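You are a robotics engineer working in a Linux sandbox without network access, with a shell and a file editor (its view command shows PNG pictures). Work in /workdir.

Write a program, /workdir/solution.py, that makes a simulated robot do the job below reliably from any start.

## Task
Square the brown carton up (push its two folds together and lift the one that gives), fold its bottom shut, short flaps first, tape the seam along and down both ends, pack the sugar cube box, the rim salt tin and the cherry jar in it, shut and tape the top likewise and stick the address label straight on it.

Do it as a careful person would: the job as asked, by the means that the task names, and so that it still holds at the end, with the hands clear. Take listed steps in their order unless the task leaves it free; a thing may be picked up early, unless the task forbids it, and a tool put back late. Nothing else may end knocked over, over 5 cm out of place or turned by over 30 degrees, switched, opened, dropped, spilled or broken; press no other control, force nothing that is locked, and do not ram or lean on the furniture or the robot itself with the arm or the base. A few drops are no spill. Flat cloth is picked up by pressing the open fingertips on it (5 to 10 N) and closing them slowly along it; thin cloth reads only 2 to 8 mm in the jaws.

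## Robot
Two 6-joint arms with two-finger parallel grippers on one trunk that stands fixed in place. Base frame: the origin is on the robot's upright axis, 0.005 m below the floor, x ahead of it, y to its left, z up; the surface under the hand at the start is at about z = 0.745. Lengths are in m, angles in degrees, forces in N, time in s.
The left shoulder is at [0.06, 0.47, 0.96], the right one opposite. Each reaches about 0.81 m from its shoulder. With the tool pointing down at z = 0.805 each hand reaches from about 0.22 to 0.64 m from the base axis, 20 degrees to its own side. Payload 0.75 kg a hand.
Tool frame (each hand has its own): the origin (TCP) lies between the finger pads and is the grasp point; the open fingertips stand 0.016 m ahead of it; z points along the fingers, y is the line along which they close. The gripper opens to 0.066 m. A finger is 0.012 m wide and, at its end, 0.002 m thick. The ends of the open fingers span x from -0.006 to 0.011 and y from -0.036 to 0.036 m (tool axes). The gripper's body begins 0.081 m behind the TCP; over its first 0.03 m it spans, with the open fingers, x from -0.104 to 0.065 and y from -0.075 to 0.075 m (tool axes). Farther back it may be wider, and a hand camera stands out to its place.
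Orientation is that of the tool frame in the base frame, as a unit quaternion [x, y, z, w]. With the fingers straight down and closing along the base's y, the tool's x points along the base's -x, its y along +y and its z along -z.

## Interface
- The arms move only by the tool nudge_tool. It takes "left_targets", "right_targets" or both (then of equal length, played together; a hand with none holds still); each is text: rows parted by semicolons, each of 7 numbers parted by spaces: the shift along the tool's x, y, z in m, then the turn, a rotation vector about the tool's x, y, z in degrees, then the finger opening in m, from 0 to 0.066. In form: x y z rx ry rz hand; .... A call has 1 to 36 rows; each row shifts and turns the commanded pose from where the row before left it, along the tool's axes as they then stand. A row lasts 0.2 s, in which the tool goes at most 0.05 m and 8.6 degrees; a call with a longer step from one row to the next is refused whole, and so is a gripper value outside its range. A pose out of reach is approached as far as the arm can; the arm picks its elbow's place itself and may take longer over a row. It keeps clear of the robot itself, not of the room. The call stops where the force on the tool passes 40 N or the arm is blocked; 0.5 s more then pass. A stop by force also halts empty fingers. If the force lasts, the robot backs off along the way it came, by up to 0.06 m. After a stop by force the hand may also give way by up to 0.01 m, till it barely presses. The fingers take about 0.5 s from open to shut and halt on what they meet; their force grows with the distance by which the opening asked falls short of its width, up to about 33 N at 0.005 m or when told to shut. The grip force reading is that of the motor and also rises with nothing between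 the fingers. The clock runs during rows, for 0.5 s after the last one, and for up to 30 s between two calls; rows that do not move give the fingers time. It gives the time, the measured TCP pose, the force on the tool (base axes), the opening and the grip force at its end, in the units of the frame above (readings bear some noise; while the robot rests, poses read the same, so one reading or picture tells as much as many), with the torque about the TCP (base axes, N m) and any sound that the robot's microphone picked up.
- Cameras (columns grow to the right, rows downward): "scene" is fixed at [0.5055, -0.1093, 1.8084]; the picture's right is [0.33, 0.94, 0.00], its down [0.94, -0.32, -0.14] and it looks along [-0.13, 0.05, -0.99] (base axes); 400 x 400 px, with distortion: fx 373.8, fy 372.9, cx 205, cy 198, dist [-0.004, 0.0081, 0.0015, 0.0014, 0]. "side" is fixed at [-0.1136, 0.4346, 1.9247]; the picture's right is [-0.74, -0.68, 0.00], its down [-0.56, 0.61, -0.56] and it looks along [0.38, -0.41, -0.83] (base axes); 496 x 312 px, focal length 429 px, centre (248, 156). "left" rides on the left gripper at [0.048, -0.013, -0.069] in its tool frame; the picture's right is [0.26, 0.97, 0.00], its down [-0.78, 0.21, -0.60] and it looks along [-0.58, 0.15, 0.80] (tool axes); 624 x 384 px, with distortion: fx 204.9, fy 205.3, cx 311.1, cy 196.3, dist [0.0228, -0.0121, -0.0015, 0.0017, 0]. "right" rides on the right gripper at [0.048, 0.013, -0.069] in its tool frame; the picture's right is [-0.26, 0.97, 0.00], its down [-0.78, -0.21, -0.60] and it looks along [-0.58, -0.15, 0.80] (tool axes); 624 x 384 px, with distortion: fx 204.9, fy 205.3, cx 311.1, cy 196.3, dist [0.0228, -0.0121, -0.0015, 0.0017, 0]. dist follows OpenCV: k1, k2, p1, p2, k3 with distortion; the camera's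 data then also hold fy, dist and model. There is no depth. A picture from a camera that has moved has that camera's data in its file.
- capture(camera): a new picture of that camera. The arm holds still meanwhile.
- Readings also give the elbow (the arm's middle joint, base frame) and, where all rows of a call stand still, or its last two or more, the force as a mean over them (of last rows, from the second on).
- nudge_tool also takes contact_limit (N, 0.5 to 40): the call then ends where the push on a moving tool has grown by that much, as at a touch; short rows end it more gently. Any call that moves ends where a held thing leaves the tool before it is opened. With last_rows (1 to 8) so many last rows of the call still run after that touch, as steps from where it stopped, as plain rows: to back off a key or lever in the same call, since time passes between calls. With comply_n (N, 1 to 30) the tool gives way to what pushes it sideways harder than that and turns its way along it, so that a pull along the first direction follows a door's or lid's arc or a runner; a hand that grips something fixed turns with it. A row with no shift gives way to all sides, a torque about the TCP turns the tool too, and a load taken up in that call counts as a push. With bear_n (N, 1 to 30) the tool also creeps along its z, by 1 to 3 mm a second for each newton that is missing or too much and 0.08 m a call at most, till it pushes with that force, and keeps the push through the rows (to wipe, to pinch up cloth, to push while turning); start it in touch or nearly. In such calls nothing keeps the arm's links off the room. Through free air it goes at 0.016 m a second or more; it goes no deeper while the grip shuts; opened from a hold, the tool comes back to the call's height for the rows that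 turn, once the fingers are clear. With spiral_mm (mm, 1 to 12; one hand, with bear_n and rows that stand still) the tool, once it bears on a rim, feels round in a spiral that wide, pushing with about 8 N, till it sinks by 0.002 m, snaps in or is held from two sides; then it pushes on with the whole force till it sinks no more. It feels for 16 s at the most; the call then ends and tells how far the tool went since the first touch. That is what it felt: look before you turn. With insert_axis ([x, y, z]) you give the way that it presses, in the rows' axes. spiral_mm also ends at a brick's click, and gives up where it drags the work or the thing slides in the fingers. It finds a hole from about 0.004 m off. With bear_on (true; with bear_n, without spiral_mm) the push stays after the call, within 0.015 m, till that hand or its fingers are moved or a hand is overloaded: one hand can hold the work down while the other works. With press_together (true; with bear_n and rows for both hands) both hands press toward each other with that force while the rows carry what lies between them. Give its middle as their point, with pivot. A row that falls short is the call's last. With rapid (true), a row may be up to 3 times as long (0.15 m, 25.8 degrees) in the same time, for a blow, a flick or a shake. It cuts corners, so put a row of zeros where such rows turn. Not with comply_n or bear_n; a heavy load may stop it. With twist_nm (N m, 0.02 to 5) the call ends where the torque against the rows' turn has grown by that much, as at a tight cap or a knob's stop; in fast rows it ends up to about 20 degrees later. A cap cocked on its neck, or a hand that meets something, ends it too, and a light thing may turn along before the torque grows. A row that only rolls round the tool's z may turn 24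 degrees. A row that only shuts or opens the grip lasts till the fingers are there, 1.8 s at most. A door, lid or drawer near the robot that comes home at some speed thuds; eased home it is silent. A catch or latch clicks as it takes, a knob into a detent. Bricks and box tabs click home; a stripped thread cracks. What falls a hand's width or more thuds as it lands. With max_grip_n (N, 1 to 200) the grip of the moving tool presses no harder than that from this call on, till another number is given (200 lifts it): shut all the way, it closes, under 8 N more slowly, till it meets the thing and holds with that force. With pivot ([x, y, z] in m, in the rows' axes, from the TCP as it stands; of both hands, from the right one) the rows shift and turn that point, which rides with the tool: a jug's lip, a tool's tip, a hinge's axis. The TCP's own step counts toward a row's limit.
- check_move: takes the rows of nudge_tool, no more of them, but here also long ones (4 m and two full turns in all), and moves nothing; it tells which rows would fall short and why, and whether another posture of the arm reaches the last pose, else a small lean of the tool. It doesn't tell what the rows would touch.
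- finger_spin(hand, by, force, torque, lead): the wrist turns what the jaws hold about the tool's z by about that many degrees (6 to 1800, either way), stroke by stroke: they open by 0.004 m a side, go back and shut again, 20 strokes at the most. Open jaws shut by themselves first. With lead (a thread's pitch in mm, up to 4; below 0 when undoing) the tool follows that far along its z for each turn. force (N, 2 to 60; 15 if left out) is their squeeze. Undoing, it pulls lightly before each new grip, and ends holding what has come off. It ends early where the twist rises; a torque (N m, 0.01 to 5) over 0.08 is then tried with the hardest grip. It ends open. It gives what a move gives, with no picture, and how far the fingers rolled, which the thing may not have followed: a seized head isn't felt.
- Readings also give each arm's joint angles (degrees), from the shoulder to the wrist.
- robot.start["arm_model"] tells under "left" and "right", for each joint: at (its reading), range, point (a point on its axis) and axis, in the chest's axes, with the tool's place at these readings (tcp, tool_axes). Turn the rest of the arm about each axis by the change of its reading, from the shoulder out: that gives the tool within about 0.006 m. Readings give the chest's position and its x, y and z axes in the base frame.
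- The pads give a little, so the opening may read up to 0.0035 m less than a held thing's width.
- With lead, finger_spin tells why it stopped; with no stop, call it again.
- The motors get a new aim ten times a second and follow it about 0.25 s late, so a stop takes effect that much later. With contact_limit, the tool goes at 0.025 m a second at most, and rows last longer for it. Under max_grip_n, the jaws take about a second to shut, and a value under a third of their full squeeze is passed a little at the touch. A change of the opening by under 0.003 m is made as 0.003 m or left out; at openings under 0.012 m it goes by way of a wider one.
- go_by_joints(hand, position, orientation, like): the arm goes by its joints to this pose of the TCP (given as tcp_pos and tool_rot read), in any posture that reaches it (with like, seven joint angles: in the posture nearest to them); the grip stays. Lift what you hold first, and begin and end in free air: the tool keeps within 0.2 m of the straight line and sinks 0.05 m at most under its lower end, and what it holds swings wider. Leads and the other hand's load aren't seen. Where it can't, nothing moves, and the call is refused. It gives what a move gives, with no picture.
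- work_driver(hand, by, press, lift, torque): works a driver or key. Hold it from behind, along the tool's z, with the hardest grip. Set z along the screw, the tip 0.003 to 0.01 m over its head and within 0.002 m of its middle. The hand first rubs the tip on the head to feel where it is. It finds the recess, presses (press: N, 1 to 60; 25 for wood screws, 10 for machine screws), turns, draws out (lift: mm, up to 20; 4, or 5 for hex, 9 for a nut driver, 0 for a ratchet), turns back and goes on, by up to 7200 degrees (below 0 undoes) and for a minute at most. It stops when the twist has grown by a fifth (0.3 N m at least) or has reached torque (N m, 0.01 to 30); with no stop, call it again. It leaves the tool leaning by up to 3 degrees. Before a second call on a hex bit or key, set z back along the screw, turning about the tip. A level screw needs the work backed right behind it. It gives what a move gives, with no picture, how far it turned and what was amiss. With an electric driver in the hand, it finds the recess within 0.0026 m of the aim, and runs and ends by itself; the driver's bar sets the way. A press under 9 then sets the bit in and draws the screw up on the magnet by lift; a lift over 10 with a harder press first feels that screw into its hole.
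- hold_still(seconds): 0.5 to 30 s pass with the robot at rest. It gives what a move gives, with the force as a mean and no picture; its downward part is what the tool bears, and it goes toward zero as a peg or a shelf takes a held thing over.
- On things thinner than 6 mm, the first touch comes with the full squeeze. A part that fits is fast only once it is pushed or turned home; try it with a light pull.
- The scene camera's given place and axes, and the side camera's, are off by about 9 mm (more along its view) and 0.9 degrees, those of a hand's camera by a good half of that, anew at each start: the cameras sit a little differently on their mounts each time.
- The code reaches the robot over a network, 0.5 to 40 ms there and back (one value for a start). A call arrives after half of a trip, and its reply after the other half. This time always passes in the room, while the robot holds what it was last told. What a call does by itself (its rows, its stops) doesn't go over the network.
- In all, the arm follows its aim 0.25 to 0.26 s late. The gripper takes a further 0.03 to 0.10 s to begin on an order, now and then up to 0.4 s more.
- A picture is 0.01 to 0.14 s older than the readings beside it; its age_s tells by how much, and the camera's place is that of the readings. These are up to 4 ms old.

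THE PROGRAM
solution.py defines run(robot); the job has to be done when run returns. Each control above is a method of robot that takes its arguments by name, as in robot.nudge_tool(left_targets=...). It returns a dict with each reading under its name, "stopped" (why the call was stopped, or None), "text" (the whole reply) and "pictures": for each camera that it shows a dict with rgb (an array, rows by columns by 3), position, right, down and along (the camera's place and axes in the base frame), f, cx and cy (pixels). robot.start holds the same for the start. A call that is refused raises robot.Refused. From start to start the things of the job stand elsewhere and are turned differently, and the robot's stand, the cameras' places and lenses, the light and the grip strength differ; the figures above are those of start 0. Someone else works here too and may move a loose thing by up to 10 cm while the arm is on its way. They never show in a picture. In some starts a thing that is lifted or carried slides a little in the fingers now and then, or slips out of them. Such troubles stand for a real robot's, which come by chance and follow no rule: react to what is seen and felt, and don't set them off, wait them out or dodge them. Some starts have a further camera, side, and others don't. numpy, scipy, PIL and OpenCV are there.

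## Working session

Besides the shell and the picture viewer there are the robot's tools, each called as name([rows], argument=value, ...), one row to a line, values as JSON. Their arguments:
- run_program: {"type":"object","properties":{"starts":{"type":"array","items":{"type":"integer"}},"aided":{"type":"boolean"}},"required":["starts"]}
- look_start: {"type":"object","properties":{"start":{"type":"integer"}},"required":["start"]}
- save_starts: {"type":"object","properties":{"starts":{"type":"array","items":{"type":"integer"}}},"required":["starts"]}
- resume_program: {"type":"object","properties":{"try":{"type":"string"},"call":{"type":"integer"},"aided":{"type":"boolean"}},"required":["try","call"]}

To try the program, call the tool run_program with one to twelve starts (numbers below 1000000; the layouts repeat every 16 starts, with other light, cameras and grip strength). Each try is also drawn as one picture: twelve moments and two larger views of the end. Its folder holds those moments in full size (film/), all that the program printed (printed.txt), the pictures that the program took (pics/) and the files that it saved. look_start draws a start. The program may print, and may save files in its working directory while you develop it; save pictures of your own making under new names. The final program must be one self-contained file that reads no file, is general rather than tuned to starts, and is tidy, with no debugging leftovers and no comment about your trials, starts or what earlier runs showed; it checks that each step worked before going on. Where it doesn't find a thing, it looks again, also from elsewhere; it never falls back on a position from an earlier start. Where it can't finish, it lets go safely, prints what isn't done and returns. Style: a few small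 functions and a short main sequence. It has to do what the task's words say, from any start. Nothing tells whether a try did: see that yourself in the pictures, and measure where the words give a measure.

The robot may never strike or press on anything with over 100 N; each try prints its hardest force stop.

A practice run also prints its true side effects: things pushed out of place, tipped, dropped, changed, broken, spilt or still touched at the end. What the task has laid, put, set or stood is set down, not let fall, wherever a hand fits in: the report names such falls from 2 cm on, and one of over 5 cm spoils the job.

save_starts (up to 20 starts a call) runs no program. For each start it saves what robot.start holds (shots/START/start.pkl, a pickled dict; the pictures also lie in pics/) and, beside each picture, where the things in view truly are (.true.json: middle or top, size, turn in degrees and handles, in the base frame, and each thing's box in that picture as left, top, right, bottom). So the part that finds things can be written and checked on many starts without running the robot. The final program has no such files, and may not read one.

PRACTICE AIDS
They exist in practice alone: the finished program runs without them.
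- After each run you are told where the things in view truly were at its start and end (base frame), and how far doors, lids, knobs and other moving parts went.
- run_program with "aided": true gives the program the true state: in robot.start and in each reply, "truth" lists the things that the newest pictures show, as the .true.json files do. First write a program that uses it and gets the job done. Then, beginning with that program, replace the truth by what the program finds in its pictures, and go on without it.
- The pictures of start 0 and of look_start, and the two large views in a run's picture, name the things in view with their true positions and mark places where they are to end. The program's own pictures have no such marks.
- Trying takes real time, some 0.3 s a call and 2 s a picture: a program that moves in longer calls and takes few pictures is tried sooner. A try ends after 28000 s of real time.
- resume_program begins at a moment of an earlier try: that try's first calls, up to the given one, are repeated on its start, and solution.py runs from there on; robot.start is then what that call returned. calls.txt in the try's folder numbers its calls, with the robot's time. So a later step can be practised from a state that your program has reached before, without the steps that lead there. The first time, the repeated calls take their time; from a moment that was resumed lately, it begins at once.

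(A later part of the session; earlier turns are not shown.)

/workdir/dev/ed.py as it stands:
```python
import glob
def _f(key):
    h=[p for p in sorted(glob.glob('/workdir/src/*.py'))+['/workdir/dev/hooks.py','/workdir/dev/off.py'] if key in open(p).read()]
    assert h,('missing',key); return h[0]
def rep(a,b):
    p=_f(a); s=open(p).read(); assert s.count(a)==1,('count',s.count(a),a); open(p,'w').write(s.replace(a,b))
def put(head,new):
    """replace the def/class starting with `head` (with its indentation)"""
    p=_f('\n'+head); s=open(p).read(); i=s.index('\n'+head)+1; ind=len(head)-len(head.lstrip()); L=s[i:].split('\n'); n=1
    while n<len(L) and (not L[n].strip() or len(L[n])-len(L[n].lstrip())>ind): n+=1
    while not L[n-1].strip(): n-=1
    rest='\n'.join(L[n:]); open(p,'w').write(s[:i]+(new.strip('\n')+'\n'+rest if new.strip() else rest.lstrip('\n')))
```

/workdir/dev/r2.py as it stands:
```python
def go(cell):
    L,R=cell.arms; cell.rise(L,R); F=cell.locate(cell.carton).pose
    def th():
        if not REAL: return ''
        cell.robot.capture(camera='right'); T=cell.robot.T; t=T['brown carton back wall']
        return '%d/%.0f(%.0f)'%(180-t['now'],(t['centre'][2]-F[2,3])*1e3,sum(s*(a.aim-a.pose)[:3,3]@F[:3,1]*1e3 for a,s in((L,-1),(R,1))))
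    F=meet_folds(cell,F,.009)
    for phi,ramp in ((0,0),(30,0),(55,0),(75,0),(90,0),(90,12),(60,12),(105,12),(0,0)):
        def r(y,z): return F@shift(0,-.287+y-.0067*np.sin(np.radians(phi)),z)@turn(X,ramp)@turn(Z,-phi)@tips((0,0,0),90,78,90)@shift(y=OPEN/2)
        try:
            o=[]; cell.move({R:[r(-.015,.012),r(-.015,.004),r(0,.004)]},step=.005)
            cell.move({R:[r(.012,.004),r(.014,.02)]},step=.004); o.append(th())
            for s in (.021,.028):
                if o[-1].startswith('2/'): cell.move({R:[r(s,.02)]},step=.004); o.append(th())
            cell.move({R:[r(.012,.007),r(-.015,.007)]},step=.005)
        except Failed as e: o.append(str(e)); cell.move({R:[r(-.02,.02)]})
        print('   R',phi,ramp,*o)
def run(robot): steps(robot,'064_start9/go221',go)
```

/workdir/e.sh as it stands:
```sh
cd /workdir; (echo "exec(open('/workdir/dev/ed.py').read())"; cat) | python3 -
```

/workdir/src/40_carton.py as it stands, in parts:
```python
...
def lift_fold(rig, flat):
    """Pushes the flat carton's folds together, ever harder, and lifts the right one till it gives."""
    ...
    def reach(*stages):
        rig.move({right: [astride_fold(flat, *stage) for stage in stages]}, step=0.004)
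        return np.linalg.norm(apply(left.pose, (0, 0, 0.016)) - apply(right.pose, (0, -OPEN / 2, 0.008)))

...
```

```bash
cd /workdir && cat src/60_pack.py src/70_label.py; cat dev/hooks.py; cat dev/rr.py; cat g.sh b.sh lg.sh fl.sh tr.sh
```

```text
# ---------------------------------------------------------------- the goods

SLOTS = {"sugar": (0.001, [(0, 76), (180, 76)]), "tin": (-0.081, [(0, 115), (180, 53)]), "jar": (0.082, [(180, 115), (0, 53)])}


def grasp_of(good, yaw, dip):
    return tips((0, 0, good.boxes[0, 1, 2] / 2 - 0.007), yaw, dip)


def bearings(good):
    """The directions from which a good fits between the fingers."""
    return (0, 180) if len(good.yaws) > 1 else range(0, 360, 30)


def reach_good(rig, side, good, yaw, dip, route, opening=OPEN):
    """Looks at a good from close by, and goes on to the first pose of a route."""
    arm = rig.arms[side]
    arm.grip = OPEN
    rig.park(rig.arms[1 - side])
    rig.enter({arm: [good.pose @ tips(0.12 * Z - 0.04 * heading(yaw), yaw, min(dip, 90)), *route]})
    rig.confirm(arm, good)
    arm.grip = opening
    rig.move({arm: [route[0] @ shift(z=-0.055), route[0]]})


def drag_good(rig, side, good, yaw, dip, end):
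    """Slides a good over the table under the fingertips."""
    arm, (reach, _, height) = rig.arms[side], good.boxes[0, 1]
    poses = [between(good.pose, end, share) for share in np.linspace(0, 1, 5)]
    rig.fill(np.vstack([apply(pose, good.points) for pose in poses[1:]]))
    route = [pose @ tips(height * Z, yaw, dip) for pose in poses]
    reach_good(rig, side, good, yaw, dip, route, 2 * reach - 0.03)
    rig.bear(arm, 6)
    rig.move({arm: route}, step=0.007, degrees=3)
    rig.bear(arm, 0)
    rig.move({arm: [shift(z=0.07) @ arm.aim]}, step=0.015)


def move_good(rig, side, good, yaw, dip, end, height):
    """Picks a good up, carries it at some height and sets it down."""
    arm, grasp, (length, width, _) = rig.arms[side], grasp_of(good, yaw, dip), 2 * good.boxes[0, 1]
    rig.stand([end[:3, 3]])

    def route():
        inward = 0.2 * (height - 0.085) * unit((arm.shoulder - good.pose[:3, 3]) * (1, 1, 0))
        return [pose @ grasp for pose in (shift(z=0.085) @ good.pose, shift(*inward + height * Z) @ good.pose, shift(z=height) @ end, end)]

    reach_good(rig, side, good, yaw, dip, [good.pose @ grasp, *route()])
    rig.jaws(arm, width - 0.014, 14)
    arm.taken = arm.q
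    arm.load = 0.1, np.c_[apply(inverse(grasp), grid(np.array([0, -0.5, 0.5]) * (length - width), [0], [0.025])), [0.02] * 3]
    for pose in route():
        rig.holds(arm, width - 0.008, width + 0.006, good.name)
        rig.move({arm: [pose]}, step=0.012, degrees=4)
    arm.load = NO_LOAD
    rig.jaws(arm, width + 0.01)
    rig.move({arm: [shift(z=height) @ arm.aim]}, step=0.015)


def remove(rig, motion, *option):
    motion(rig, *option)


def removals(thing, end):
    """The motions, each with its option, that might take a loose thing to another place on the table."""
    if thing.name == "tape gun":
        return [(shove_gun, thing, end, roll) for roll in (0, 180)]
    turns, end = ((0, 180), alike(end, thing.pose)) if len(thing.yaws) > 1 else ((0, -40, 40), end)
    lifts = [(move_good, side, thing, yaw, dip, end @ turn(Z, by), 0.085)
             for dip, yaw, side, by in itertools.product((90, 75, 62), bearings(thing), (0, 1), turns)]
    return lifts + [(drag_good, side, thing, yaw + 90, dip, end) for dip, yaw, side in itertools.product((90, 83), bearings(thing), (0, 1))]


def move_away(cell, thing, near, check, least=-0.004):
    """Moves a loose thing to the place nearest to a pose at which it passes a rehearsed check."""
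    def move_it_away(rig, end):
        rig.fill(apply(end, thing.points))
        rig.stand([end[:3, 3]])
        check(rig, thing.at(end))
        rig.also(remove, removals(thing, end))

    ends = around(near, span(0.21, 0.03), span(0.09, 0.03), (0, -30, 30)[:len(thing.yaws)])
    end, = choose(cell, move_it_away, zip(ends), cell.besides(thing), least)
    perform(cell, remove, removals(thing, end), cell.besides(thing))
    thing.pose = end


def free(cell, thing, motion, options):
    """Slides a loose thing to where a motion can take it, unless it can as it lies."""
    if not possible(cell, motion, options(thing), cell.besides(thing), 0.003):
        move_away(cell, thing, thing.pose, lambda rig, moved: rig.also(motion, options(moved)))


def make_room(cell, motion, options):
    """Chooses an option for a motion of the carton. If all are cramped, loose things are moved out of the way."""
    options, loose = list(options), [cell.things[name] for name in ("gun", *SLOTS) if name in cell.things]
    option = possible(cell, motion, options, cell.besides(cell.carton), 0.003)
    if not option:
        option = choose(cell, motion, options, cell.besides(cell.carton, *loose))
        least = min(0.005, rehearse(cell, motion, [option], [])[1] - 0.002)
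        for thing in loose:
            if not possible(cell, motion, [option], [thing], least):
                move_away(cell, thing, thing.pose, lambda rig, moved: rehearse(cell, motion, [option], [moved.grown()], least))
    return option


def pack(cell, name, least):
    """Puts a good in its place on the carton's floor."""
    carton, good, (x, leanings) = cell.carton, cell.things[name], SLOTS[name]
    walls = Thing("walls", None, [np.sort(np.array(box) * (side, side, 1), 0) for side in (-1, 1) for box in (
        [(0.122, -WIDE, 0), (LONG, WIDE, 0.196)], [(-LONG, 0.087, 0), (LONG, WIDE, 0.2)])], None).at(carton.pose)
    things = [*cell.besides(good, carton), walls]

    def ways(good):
        return [(side, good, yaw, dip, carton.pose @ place(x, 0, 0.009, facing - yaw), 0.23)
                for (facing, dip), side, yaw in itertools.product(leanings, (1, 0), bearings(good))]

    if not possible(cell, move_good, ways(good), things, least):
        handy = place(0.3, 0.03, good.pose[2, 3], 90 * (len(good.yaws) > 1))
        move_away(cell, good, handy, lambda rig, moved: rig.also(move_good, ways(moved), things), least)
    perform(cell, move_good, ways(good), things)
    del cell.things[name]
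    cell.locate(carton)


def pack_all(cell):
    """Packs the goods in turn. One that cannot be got at waits for the others; then the carton is slid aside, then the good itself."""
    def lifts(good):
        return itertools.product((0, 1), [good], bearings(good), (90, 75), [good.pose], [0.085])

    def stand_aside(rig, carton):
        require(carton.pose[1, 3] < -0.235, "the carton is near the goods")

    for i, least in enumerate((0.004, 0.004, 0.004, 0.001, -0.004)):
        for name in [name for name in SLOTS if name in cell.things]:
            with contextlib.suppress(Cramped):
                if i == 2:
                    bring_carton(cell, ACROSS, stand_aside)
                if i > 2:
                    free(cell, cell.things[name], move_good, lifts)
                pack(cell, name, least)
    require(SLOTS.keys().isdisjoint(cell.things), "there is no room to take a good")


# ---------------------------------------------------------------- the label

LABEL = shift(-0.01, 0.04, SHUT)
LABELLED = [(*border(-0.067, 0.047, 0.002, 0.078, SHUT, 0.006), -WARM, 0.2)] * 2


def stick_label(rig, feeder, carton, roll):
    """Peels the label off its feeder with the left hand, and dabs it down on the carton with the right."""
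    left, right = rig.arms
    pinch, spot = tips([-0.04, 0, 0.073], 0, 20, roll), carton.frame @ LABEL
    lay = [spot @ tips([x, 0, z], 0, 20, roll) for x, z in ((-0.02, 0.1), (-0.02, 0.055), (-0.034, 0.03), (-0.039, 0.012))]

    def dab(x):
        press = spot @ tips([x, 0, 0], 180, 80)
        rig.move({right: [shift(z=0.015) @ right.aim, shift(z=0.015) @ press, press]}, step=0.008)
        rig.bear(right, 8)
        rig.bear(right, 0)

    left.grip, right.grip = OPEN, 0.04
    rig.enter({left: [feeder.pose @ tips([-0.06, 0, 0.19], 0, 55, roll)]})
    rig.confirm(left, feeder)
    left.grip = 0.024
    approach = [feeder.pose @ shift(z=z) @ pinch @ shift(z=-back) for z, back in ((0.03, 0.05), (0, 0.04), (0, 0))]
    rig.enter({left: approach + lay}, feeder.pose[2, 3] + 0.24)
    for pose in approach[1:]:
        rig.move({left: [pose]}, step=0.008)
        rig.avoid(left, carton)
    rig.jaws(left, 0)
    rig.move({left: [feeder.pose @ shift(x, 0, z) @ pinch for x, z in ((0, 0.015), (-0.02, 0.03), (-0.03, 0.08), (-0.03, 0.14))]}, step=0.006)
    rig.enter({right: [spot @ tips([x, 0, z], 180, 80) for x, z in ((0.09, 0.06), (0.047, 0), (-0.05, 0))]})
    rig.move({left: lay[:1]}, step=0.02)
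    rig.move({left: lay[1:]}, step=0.006)
    for x in (0.047, 0.033, 0.019):
        dab(x)
    rig.jaws(left, 0.012)
    rig.move({left: [spot @ tips([x, 0, z], 0, 20, roll) for x, z in ((-0.08, 0.014), (-0.16, 0.05))]}, step=0.007)
    for x in (0.005, -0.009, -0.023, -0.037, -0.051):
        dab(x)
    rig.rise(left, right)


def label(cell):
    def ways(carton):
        return [(feeder, carton, roll) for roll in (90, -90)]

    def room_to_label(rig, carton):
        rig.also(stick_label, ways(carton), [thing for thing in rig.things if thing is not feeder])

    feeder = cell.things["feeder"]
    if not cell.shows(LABELLED):
        carton = bring_carton(cell, ASLANT, room_to_label)
        perform(cell, stick_label, ways(carton), cell.besides(feeder, carton))
        cell.locate(carton)
        require(cell.shows(LABELLED), "the label is not in its place")

# ================= DEV HOOKS
import pickle, os, sys, traceback, time, builtins
np.set_printoptions(precision=3, suppress=True, linewidth=220)
REAL='/runs/' in os.getcwd()
def print(*a,**k):
    if REAL:
        with open('log.txt','a') as f: builtins.print(*a,**k,file=f)
    else: builtins.print(*a,**k)
class Spy:
    def __init__(s, robot): s.r=robot; s.start=robot.start; s.Refused=robot.Refused; s.n=0; s.H=[]; s.T={}; s.seen(robot.start); s.t=0
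    def seen(s,o):
        for t in o.get('truth') or []: s.T[t['name']]=dict(t,n=s.n)
    def __getattr__(s,name):
        f=getattr(s.r,name)
        def call(**kw):
            try: o=f(**kw)
            except s.Refused as e: s.refused=getattr(s.__dict__,'refused',0)+1; raise
            s.n+=1; s.seen(o); s.H+=['%d:'%s.n+l[7:11] for l in o['text'].split('\n') if l.startswith('heard')]; s.t=o.get('time_s',s.t)
            ex=[l for l in o['text'].split('\n') if not l.startswith(('left_','right_','chest','time_s','taken','left joints','right joints','stops so','stopped in','heard: rip','heard: snap'))]
            if ex or o['stopped']: print('  #%d'%s.n,name,o['stopped'],' | '.join(ex)[:260])
            return o
        return call
def fmt(o):
    if isinstance(o,Thing): return o.name.split()[-1]+fmt(o.pose)
    if isinstance(o,np.ndarray) and o.shape==(4,4): return '(%.3f %.3f %.0f)'%(o[0,3],o[1,3],yaw_of(o))
    if isinstance(o,(tuple,list)): return '['+' '.join(map(fmt,o))+']'
    return '%.3g'%o if isinstance(o,(float,np.floating)) else getattr(o,'__name__',str(o))
def show(rig,*arms,tag=''):
    for a in arms: print('#%d %s %s at'%(rig.robot.n,tag,a.side[0]),a.pose[:3,3],'err',((a.pose-a.aim)[:3,3]*1e3).round(1),'w %.4f'%a.width)
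_possible=possible
def possible(cell,motion,options,things,least):
    t=time.time(); o=_possible(cell,motion,options,things,least)
    if o: r=Rehearsal(cell,things,-1); motion(r,*o)
    print(' ?%s %.0fs'%(motion.__name__,time.time()-t),*([fmt(o).replace('carton',''),why(cell,motion,o,things) if 'why' in globals() else 'room %.0f'%(r.room*1e3)] if o else ['no']),end=';'); return o
_choose=choose
def choose(cell,motion,options,things,*a):
    t=time.time(); o=_choose(cell,motion,options,things,*a); r=Rehearsal(cell,things,-1); motion(r,*o)
    print(' plan %s %.0fs room %.0f'%(motion.__name__,time.time()-t,r.room*1e3),fmt(o)); return o
def true_frame(T,age=99999,now=0):
    g=lambda n:(lambda t:t if t and now-t['n']<age else None)(T.get('brown carton '+n if n else 'brown carton'))
    th=[g(n)['now'] for n in('left wall','right wall') if g(n)]+[180-g(n)['now'] for n in ['back wall'] if g(n)]; th=np.radians(th[0]) if th else np.pi/2
    w=np.array([np.cos(th),np.sin(th),0]); n=np.array([np.sin(th),-np.cos(th),0])
    M={'front':(-.085*w-.002*Y,-Y,.0555),'back':(.085*w+.002*Y,Y,.0555),'left':(-.12*X-.002*n,-n,.0515),'right':(.12*X+.002*n,n,.0515)}; a=[];b=[]
    for k,(p,o,h) in M.items():
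        t=g('' if k=='front' else k+' wall')
        if t: a.append(p); b.append(t['centre'])
        for e,s in(('bottom',1),('top',-1)):
            t=g('%s %s flap'%(k,e))
            if t: a.append(p+s*h*Z); b.append(t['pivot'])
    if len(a)<3: return None,0,''
    a,b=np.array(a),np.array(b); R_=Rotation.align_vectors(b-b.mean(0),a-a.mean(0))[0].as_matrix(); K=shift(*(b.mean(0)-R_@a.mean(0))); K[:3,:3]=R_
    fl=' | '.join(' '.join('%d'%g('%s %s flap'%(k,e))['now'] if g('%s %s flap'%(k,e)) else '?' for k in('left','right','front','back')) for e in('bottom','top'))
    return K,np.degrees(th),fl
def report(cell,tag,age=4):
    r=cell.robot; K,th,fl=true_frame(r.T,age,r.n); c=cell.carton; txt=''
    if K is not None:
        if isinstance(c,Carton):
            E=inverse(c.pose)@K; d=E[:3,3]-c.stance[:3,3]; txt='err %s yaw %.1f roll %.0f tilt %.1f'%((d*1e3).round(),yaw_of(E),np.degrees(np.arctan2(E[2,1],E[2,2])),np.degrees(E[2,0]))
        else:
            t=r.T['brown carton']; txt='err %s yaw %.1f'%(((apply(inverse(c.pose),t['centre'])-[0,0,.002])*1e3).round(),t['yaw']+90-yaw_of(c.pose))
        txt+=' th %.0f fl %s'%(th,fl)
    print('#%d'%r.n,tag,txt,*r.H); r.H=[]
def fingers(cell,tag,*arms):
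    if not(REAL and isinstance(cell,Cell)): return
    r=cell.robot; r.capture(camera='side' if 'side' in CAMS else 'scene'); K,th,fl=true_frame(r.T,1,r.n)
    if K is None: return print(tag,'unseen')
    E=inverse(cell.carton.pose)@K
    print('#%d'%r.n,tag,'roll %.0f th %.0f'%(np.degrees(np.arctan2(E[2,1],E[2,2])),th),*['%s%s f%.0f'%(a.side[0],(apply(inverse(K)@a.pose,[(0,s*a.width/2,.016) for s in ((-1,1) if a.width>.005 else [0])])*1e3).round().ravel(),np.linalg.norm(a.force)) for a in arms],'lag %.0f'%(1e3*sum(abs((a.aim-a.pose)[:3,3]@K[:3,0]) for a in arms)))
def truth_locate(cell,*shapes,**k):
    if not REAL: cell.carton=shapes[0]; return shapes[0]
    r=cell.robot; r.capture(camera='side' if 'side' in CAMS else 'scene'); K,th,fl=true_frame(r.T,1,r.n); c=min(shapes,key=lambda s:abs(abs(K[2,2])-abs(s.stance[2,2])))
    c.pose=place(*K[:2,3],c.pose[2,3],yaw_of(K)); cell.carton=c; report(cell,'TL',1); return c
def peek(cell,tag='',*arms):
    if REAL and isinstance(cell,Cell):
        cell.robot.capture(camera='side' if 'side' in CAMS else 'scene'); report(cell,'  '+tag+' '+' '.join(a.side[0]+str((((inverse(cell.carton.pose)@a.pose)-(inverse(cell.carton.pose)@a.aim))[:3,3]*1e3).round()) for a in arms),1)
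_play=Rig.play
def play(s,paths,**o):
    def tr():
        if REAL:
            with open('trace.txt','a') as f: builtins.print(s.robot.n,[x.name for x in traceback.extract_stack() if x.name not in('play','tr','move','<module>')][-1][:12],*['%s%s e%s f%s w%.1f'%(a.side[0],(a.pose[:3,3]*1e3).round().astype(int),((a.pose-a.aim)[:3,3]*1e3).round(1),a.force.round().astype(int),a.width*1e3) for a in s.arms if a in paths or np.abs(a.pose-a.aim)[:3,3].max()>.004],file=f)
            with open('joints.pkl','ab') as f: pickle.dump([(s.robot.n,a.side,a.goal,a.reading,a.drift,a.force,a.offset,a.load[0],a.push) for a in paths],f)
    try: _play(s,paths,**o)
    finally: tr()
Rig.play=play
_touch=Cell.touch_table
def touch_table(s,a): z=a.shoulder[2]; _touch(s,a); print('  touch %s %.1f'%(a.side[0],(z-a.shoulder[2])*1e3),end='')
Cell.touch_table=touch_table
CAMS=[]; HITS=[]
_fit=fit_carton
def fit_carton(v,c): o=_fit(v,c); HITS.append(int(o[2])); return o
_locate=Cell.locate
def locate(cell,*shapes,**k):
    HITS.clear(); was=shapes[0].pose
    try: return _locate(cell,*shapes,**k)
    finally: save(cell,'loc%d'%cell.robot.n,0); report(cell,'LOC %s moved %s skew %.0f hits %s'%(fmt(cell.carton.pose),fmt(inverse(was)@cell.carton.pose),getattr(cell.carton,'skew',0),HITS))
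Cell.locate=locate
_shows=Cell.shows
def shows(s,m): o=_shows(s,m); print('  shows %.2f'%search.score); return o
Cell.shows=shows
_search=search
def search(*a): o=_search(*a); search.score=o[1]; return o
_spot=Thing.spot
TRUE={'flat carton':('brown carton',90),'label feeder':('address label',90),'tape gun':('red tape gun',0),'leaflet':('leaflet',90)}
def spot(s,views,near,reach,*a):
    ok=_spot(s,views,near,reach,*a); n,dy=TRUE.get(s.name,(s.name,0)); t=SPY[0].T.get(n) if SPY else None
    print('  spot',s.name.split()[-1],'%.2f'%search.score,fmt(s.pose) if ok else 'NO',*([((s.pose[:2,3]-t['centre'][:2])*1e3).round(),'%.0f'%wrap(yaw_of(s.pose)-t['yaw']-dy) if len(s.yaws)>1 else ''] if t and ok else []),end=';' if reach>.21 else '\n'); return ok
Thing.spot=spot; SPY=[]
_look=Camera.look
def look(s,robot):
    rgb=robot.capture(camera=s.name)['pictures'][s.name]['rgb']; v=View(s,rgb)
    if REAL:
        with open('views.pkl','ab') as f: pickle.dump((robot.n,s.name,v.reading,v.pose,cv2.imencode('.png',rgb)[1]),f)
    return v
Camera.look=look
class _P(pickle.Pickler):
    def persistent_id(s,o): return o.__name__ if isinstance(o,type) and o in (Cell,Arm,Camera,Thing,Carton) else 'robot' if isinstance(o,(Spy,View)) else None
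class _U(pickle.Unpickler):
    def persistent_load(s,n): return globals().get(n)
def save(cell,name,say=1):
    if REAL: _P(open(name+'.pkl','wb')).dump((cell.robot.n,list(CAMS),cell))
    if REAL and say: print('SAVED',name,'@',cell.robot.n,'t %.0f real %.0f'%(cell.robot.t,time.time()-T0))
def load(path,robot=None):
    n,cams,cell=_U(open('/workdir/runs/'+path+'.pkl','rb')).load(); CAMS[:]=cams; cell.robot=robot
    if robot: robot.n=n
    c=cell.carton; cell.views=[]
    if isinstance(c,Carton): cell.carton=Carton(c.pose,c.roll,*c.ends); cell.carton.skew=c.skew
    fresh={t.name:t for t in known_things().values()}
    for t in cell.besides():
        if t.name in fresh: t.marks,t.boxes,t.yaws=fresh[t.name].marks,fresh[t.name].boxes,fresh[t.name].yaws
    return cell
T0=time.time()
def steps(robot,path,*todo):
    cell=begin(robot,path)
    try:
        for f in todo: f(cell); save(cell,'%s%d'%(f.__name__.strip('<>'),cell.robot.n))
    except Failed as e: print('FAILED',e,[f.name for f in traceback.extract_tb(e.__traceback__)][1:]); peek(cell); save(cell,'fail')
def begin(robot,path=None):
    spy=Spy(robot); SPY[:]=[spy]
    if path: return load(path,spy)
    CAMS[:]=list(robot.start['pictures']); return Cell(spy)
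def probe(cell,tag,a):
    if not REAL: return False
    I=inverse(cell.carton.pose); e=I[:3,:3]@(a.pose-a.aim)[:3,3]
    peek(cell,'%s F%s rot%s'%(tag,(I[:3,:3]@a.force).round(),np.degrees(rotvec(I@a.pose@inverse(I@a.aim))).round()),a); return np.linalg.norm(e)>.012
def gun_true(cell,tag=''):
    if not(REAL and isinstance(cell,Cell)): return
    r=cell.robot
    for cam in ['side']*('side' in CAMS)+['scene','right']:
        r.capture(camera=cam); t=r.T.get('red tape gun')
        if t and t['n']==r.n: break
    else: return print('gun unseen')
    I=GUN_GRASP@inverse(cell.right.pose); a=apply(I,t['centre']); d=a-apply(I,t['handles'][0])
    S=GUN_GRASP@cell.right.held; print('#%d gun'%r.n,tag,'believed',(apply(S,(0,0,.029))*1e3).round(),'%.1f'%np.degrees(np.arcsin(S[2,0])),'true',(a*1e3).round(),'in %.1f out %.1f w %.1f'%(np.degrees(np.arctan2(d[1],np.hypot(d[0],d[2])))-11.2,np.degrees(np.arctan2(d[2],d[0])),cell.right.width*1e3))
def good_true(cell,tag,good,pose):
    if not(REAL and isinstance(cell,Cell)): return
    r=cell.robot
    for cam in ['side']*('side' in CAMS)+['right','left','scene']:
        r.capture(camera=cam); t=r.T.get(good.name)
        if t and t['n']==r.n: return print('#%d'%r.n,tag,good.name[-3:],((apply(inverse(pose),t['centre'])-good.boxes[0].mean(0))*1e3).round(),'yaw %.0f'%wrap(t['yaw']-yaw_of(pose)),'w',*['%.1f'%(a.width*1e3) for a in cell.arms],*r.H)
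        if not r.T: return
    print(tag,'unseen')
_move=Rig.move
def move(s,routes,*a,**k):
    _move(s,routes,*a,**k)
    if REAL and isinstance(s,Cell):
        fr=sys._getframe(1); n=fr.f_code.co_name
        if n in('reach','open_flat','bend_past_square','press_front_flap','run_tape') or n=='crease_short_flaps' and routes is fr.f_locals['folding']: peek(s,n[:6],*routes)
        if n=='carry' and len(routes[s.left])>1: fingers(s,'carried',*s.arms)
Rig.move=move
_feel=Cell.feel
def feel(s,steps,*a):
    o=_feel(s,steps,*a)
    if sys._getframe(1).f_code.co_name=='carry': fingers(s,'felt',*s.arms)
    return o
Cell.feel=feel
def _after(name,g):
    f=globals()[name]
    def h(*a): o=f(*a); g(*a); return o
    h.__name__=name; globals()[name]=h
_after('check_gun',gun_true); _after('move_good',lambda r,s,g,y,d,e,h:good_true(r,'left',g,e)); _after('drag_good',lambda r,s,g,y,d,e:good_true(r,'dragged',g,e))
def _logged(f):
    def g(cell):
        try: f(cell)
        except Failed as e:
            print('\nFAILED',e,[x.name for x in traceback.extract_tb(e.__traceback__)][1:]); peek(cell); save(cell,'fail%d'%cell.robot.n); raise
        save(cell,'%s%d'%(f.__name__,cell.robot.n))
    return g
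_names={f.__name__ for _,*fs in JOB for f in fs}|{'survey'}
for _n in _names: globals()[_n]=_logged(globals()[_n])
JOB=[(w,*[globals()[f.__name__] for f in fs]) for w,*fs in JOB]
_run=run
def run(robot):
    spy=Spy(robot); SPY[:]=[spy]; CAMS[:]=list(robot.start['pictures']); _run(spy)
# g.sh path 'step,step' [extra code]
cd /workdir; printf '%b\ndef go(c):\n    for f in (%s,): f(c)\ndef run(robot): steps(robot,"%s",%s)\n' "$3" "$2" "$1" "$2" > dev/rg.py; if [ -n "$DRY" ]; then sh d.sh rg $1; else sh b.sh rg; fi
cd /workdir; cat src/*.py dev/hooks.py dev/$1.py > solution.py; python3 -m py_compile solution.py && echo built
# lg.sh RUN from to : log between call numbers
cd /workdir; python3 - "$@" <<'P'
import sys,re,glob,os
r=glob.glob('runs/'+sys.argv[1].replace('_','_start'))[0]; a=int(sys.argv[2]) if len(sys.argv)>2 else 0; b=int(sys.argv[3]) if len(sys.argv)>3 else 99999; n=0
for l in open(r+'/log.txt'):
    m=re.search(r'(?:#|@ )(\d+)',l)
    if m: n=int(m[1])
    if not a<=n<=b or (os.environ.get('G') and not re.search(os.environ['G'],l)): continue
    l=re.sub(r' +',' ',l.strip()); l=re.sub(r'\b0\.','.',l).replace('[ ','[').replace('. ',' ').replace('.]',']').replace('carton(','(')
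    l=re.sub(r'SAVED (\S+) @ \d+ (t \d+).*',r'=\1 \2',l); l=re.sub(r' \d+:(rip|snap)\S*','',l)
    if l: print(l[:int(os.environ.get('W',230))])
P
# fl.sh RUN : failures per start
cd /workdir; for D in runs/$1_start*; do echo -n "${D##*start}: "; grep -o "FAILED.*\|SAVED [a-z_]*[0-9]*\|Stopped because[^.]*\|#[0-9]* nudge_tool.\{20\}\|#[0-9]* go_by.\{30\}" $D/log.txt | sed "s/SAVED //; s/nudge_tool //; s/'//g; s/perform, //; s/choose, //g; s/place_for_taping/pl/; s/stand_on_end/st/; s/turn_upright/up/; s/square_up/sq/; s/survey37//; s/crease/cr/; s/pack_all/pk/" | tr '\n' ' ' | cut -c1-${W:-700}; echo; done
cd /workdir; awk -v a=$2 -v b=$3 '$1>=a && $1<=b' runs/$1/trace.txt | grep -v "${V:-^$}" | sed 's/  */ /g; s/\[ /[/g; s/\. / /g; s/\.\]/]/g; s/ \]/]/g'
```

```bash
cd /workdir && cat tmp/x.txt; echo; sh lg.sh 108_31 0 200; sh tr.sh 108_start31 37 200 | tail -22; echo; for r in runs/10[0-5]_start*; do echo -n "$r: "; grep -c "reach" $r/log.txt | tr '\n' ' '; grep "reach" $r/log.txt | head -5 | sed 's/.*reach//; s/err.*th/th/; s/fl.*//; s/  */ /g' | tr '\n' ' '; echo; done
```

```text
_m2=Rig.move
def move(s,routes,*a,**k):
    if isinstance(s,Cell) and sys._getframe(1).f_code.co_name=="open_flat" and len(routes[s.left])>5:
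        for i in range(9):
            for sh in (1,):
                ok=s.send(s.trace({arm:[between(arm.aim,r[i],sh)] for arm,r in routes.items()},.007,3.5))
                s.robot.capture(camera="right"); s.robot.capture(camera="side"); K,th,fl=true_frame(s.robot.T,2,s.robot.n)
                H=inverse(K@shift(.12+.085*np.cos(np.radians(th)),.085*np.sin(np.radians(th))))
                G=inverse(K@shift(-.12-.085*np.cos(np.radians(th)),-.085*np.sin(np.radians(th)))@turn(Z,th-90))
                print(44+8*i+8*sh,"th %.0f tilt %.1f"%(th,np.degrees(K[2,0])),"r",(apply(H@s.right.pose,[(0,y,.016) for y in(-.033,.033)])*1e3).round().ravel(),s.right.force.round(),((s.right.pose-s.right.aim)[:3,3]*1e3).round(),"l",(apply(G@s.left.pose,[(0,y,.016) for y in(-.015,.015)])*1e3).round().ravel(),s.left.force.round(),((s.left.pose-s.left.aim)[:3,3]*1e3).round())
                if not ok: raise Failed("x")
        return
    _move(s,routes,*a,**k)
    if sys._getframe(1).f_code.co_name=="bend_past_square": peek(s,"bend",s.right)
Rig.move=move

#46 LOC (.397 -.127 -6) moved (.001 .000 0) skew 0 hits [205] err [1 -3 -] yaw -1.2 th 2 fl 0 ? 0 0 | 0 0 ? 0
?open_flat 0s [(.397 -.127 -6) 0 .06] room 11; touch l -1.1 touch r -.0FAILED the fold did not give ['square_up', 'open_flat', 'lift_fold']
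#75 err [-3 11 -] yaw -.2 th 3 fl 0 ? 0 0 | 0 ? 0 0
=fail t 118
51 meet_folds l[412 13 777] e[0.5 2.6 -0.8] f[-6 8 5] w30.1 r[394 -433 781] e[-1.4 -1.3 -0.8] f[4 0 6] w66.1
52 feel l[412 13 775] e[0.8 2.4 -0.3] f[-2 2 5] w30.1
53 feel l[412 13 772] e[0.7 2.7 -0.9] f[-6 8 4] w30.1
54 feel l[413 12 772] e[1.5 2 0.6] f[0 0 4] w30.1
55 feel l[413 12 770] e[1.4 1.8 1] f[-1 -1 4] w30.1
56 feel l[412 11 766] e[0.7 1.2 -0.2] f[3 -5 6] w30.1
57 feel l[412 11 766] e[0.8 0.8 2.2] f[0 -1 7] w30.4
58 feel l[412 11 766] e[0.8 0.8 4.5] f[-4 4 9] w30.4
59 feel r[393 -433 779] e[-1.6 -1.3 -1.6] f[2 0 6] w66.1
60 feel r[394 -432 778] e[-1.3 -0.7 -1.7] f[4 0 7] w66.1
61 feel r[394 -432 776] e[-1.2 -0.8 -1.3] f[4 -1 6] w66.1
62 feel r[393 -432 776] e[-1.7 -0.8 -0.8] f[4 0 7] w66.1
63 feel r[393 -432 774] e[-2.3 -0.9 -1.6] f[0 0 7] w66.1
64 feel r[393 -432 774] e[-1.9 -0.8 -0.2] f[0 1 9] w66.1
65 feel r[393 -433 773] e[-1.8 -1.4 0.6] f[-3 1 20] w66.1
66 feel r[393 -433 773] e[-2.3 -1.4 1.7] f[-2 0 24] w66.1
67 meet_folds r[396 -417 776] e[-0.5 0.7 -0.2] f[-12 -3 4] w66.1
68 reach l[419 16 767] e[6.8 4.9 -0] f[0 7 12] w29.7 r[398 -403 774] e[-0.8 -6.5 -1.8] f[-12 -12 5] w66.1
69 reach l[426 22 767] e[14 11.5 -0.4] f[1 11 12] w29.7 r[400 -375 852] e[1.2 -7.8 -0.4] f[-2 -10 -10] w66.1
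71 reach l[426 22 767] e[14 11.5 -0.4] f[1 11 12] w29.7 r[400 -374 852] e[1.3 -6.6 0] f[-2 -8 -9] w66.1
73 reach l[427 25 767] e[15.4 14 -0.6] f[3 10 12] w29.7 r[399 -371 851] e[0.3 -4.1 -1.2] f[-1 -5 -10] w66.1
74 reach r[397 -423 777] e[1.5 0.8 0.3] f[13 3 -9] w66.1

runs/100_start0: 1 _good', 'confirm'] 
runs/100_start1: 2 _good', 'confirm'] _good', 'confirm'] 
runs/100_start10: 0 
runs/100_start14: 0 
runs/100_start3: 1 _good', 'confirm'] 
runs/100_start6: 1 , approached as far as the arm can: row 16 (row 16: the arm can't take that pose from this posture; short by 0.006 m and 5.0 degrees) 
runs/101_start14: 0 
runs/102_start18: 1  ['tape', 'put_back', 'enter', 'entry'] 
runs/102_start20: 0 
runs/102_start21: 1 _good', 'confirm', 'require'] 
runs/102_start23: 0 
runs/102_start24: 5 _good', 'confirm', 'require'] _good', 'confirm', 'require'] _good', 'confirm', 'require'] _good', 'confirm', 'require'] _good', 'confirm', 'require'] 
runs/102_start27: 1 _good', 'confirm', 'require'] 
runs/102_start28: 0 
runs/102_start29: 0 
runs/102_start31: 0 
runs/103_start31: 0 
runs/104_start21: 0 
runs/105_start0: 4  r[ 1. -9. -0.] th 2   r[ 2. -6. 2.] th 28   r[ 5. -13. 1.] th 14   r[ 7. -7. 8.] th 49  
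runs/105_start14: 2  r[ 0. -13. 1.] th 2   r[ 3. -15. 5.] th 28  
runs/105_start23: 4  r[ 1. -10. 1.] th 2   r[ 3. -9. 4.] th 29   r[ 3. -18. 0.] th 19   r[ 5. -5. 3.] th 53  
runs/105_start24: 5  r[ -1. -15. 2.] th 2   r[ 3. -25. 8.] th 2   r[ 3. -15. 6.] th 28   r[ 3. -20. 4.] th 5   r[ 13. -20. 20.] th 41  
runs/105_start27: 3  r[ 1. -8. 3.] th 2   r[ 2. -10. 5.] th 26  _good', 'confirm', 'require'] 
runs/105_start28: 10  r[ -2. -12. 1.] th 2   r[ 3. -12. 4.] th 27   r[ 2. -18. 4.] th 13   r[ 11. -10. 13.] th 48   r[ 6. -13. 3.] th 28  
runs/105_start3: 8  r[ -2. -15. 3.] th 2   r[ 1. -17. 7.] th 28   r[ 2. -19. 8.] th 23   r[ 1. -4. 3.] th 57   r[ 1. -17. 2.] th 4  
runs/105_start31: 9  r[-0. -8. -2.] th 2   r[ 1. -13. -2.] th 2   r[ 1. -6. -1.] th 25   r[-0. -8. -2.] th 2   r[ 1. -7. 1.] th 28  
runs/105_start6: 4  r[-0. -6. -3.] th 2   r[ 3. -5. 1.] th 28   r[ 3. -13. -1.] th 4   r[ 14. -13. 14.] th 40  
```

```bash
cd /workdir && sh e.sh <<'E'
rep('''and lifts the right one till it gives."""''','''and lifts the right one till it gives. Gives the effort that it took."""''')
rep('''    for squeeze in (0.025, 0.033, 0.041):
        if reach((8, squeeze), (14, squeeze), (22, 0.014), (32, 0.009)) < width - 0.005:
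            return
''','''    for effort in (1, 1.35, 1.7, 2):
        if reach((8, 0.025 * effort), (14, 0.025 * effort), (22, 0.015 * effort), (32, 0.01 * effort)) < width - 0.005:
            return effort
''')
rep('''    lift_fold(rig, flat)
''','''    effort = lift_fold(rig, flat)
''')
rep('''((44, 0.006), (50, 0.005))''','''((44, 0.006 * effort), (50, 0.005 * effort))''')
E
cat dev/rr.py > dev/r2.py; echo 'JOB=[JOB[0],JOB[1][:2]]' >> dev/r2.py; sh b.sh r2
```

```text
built
```

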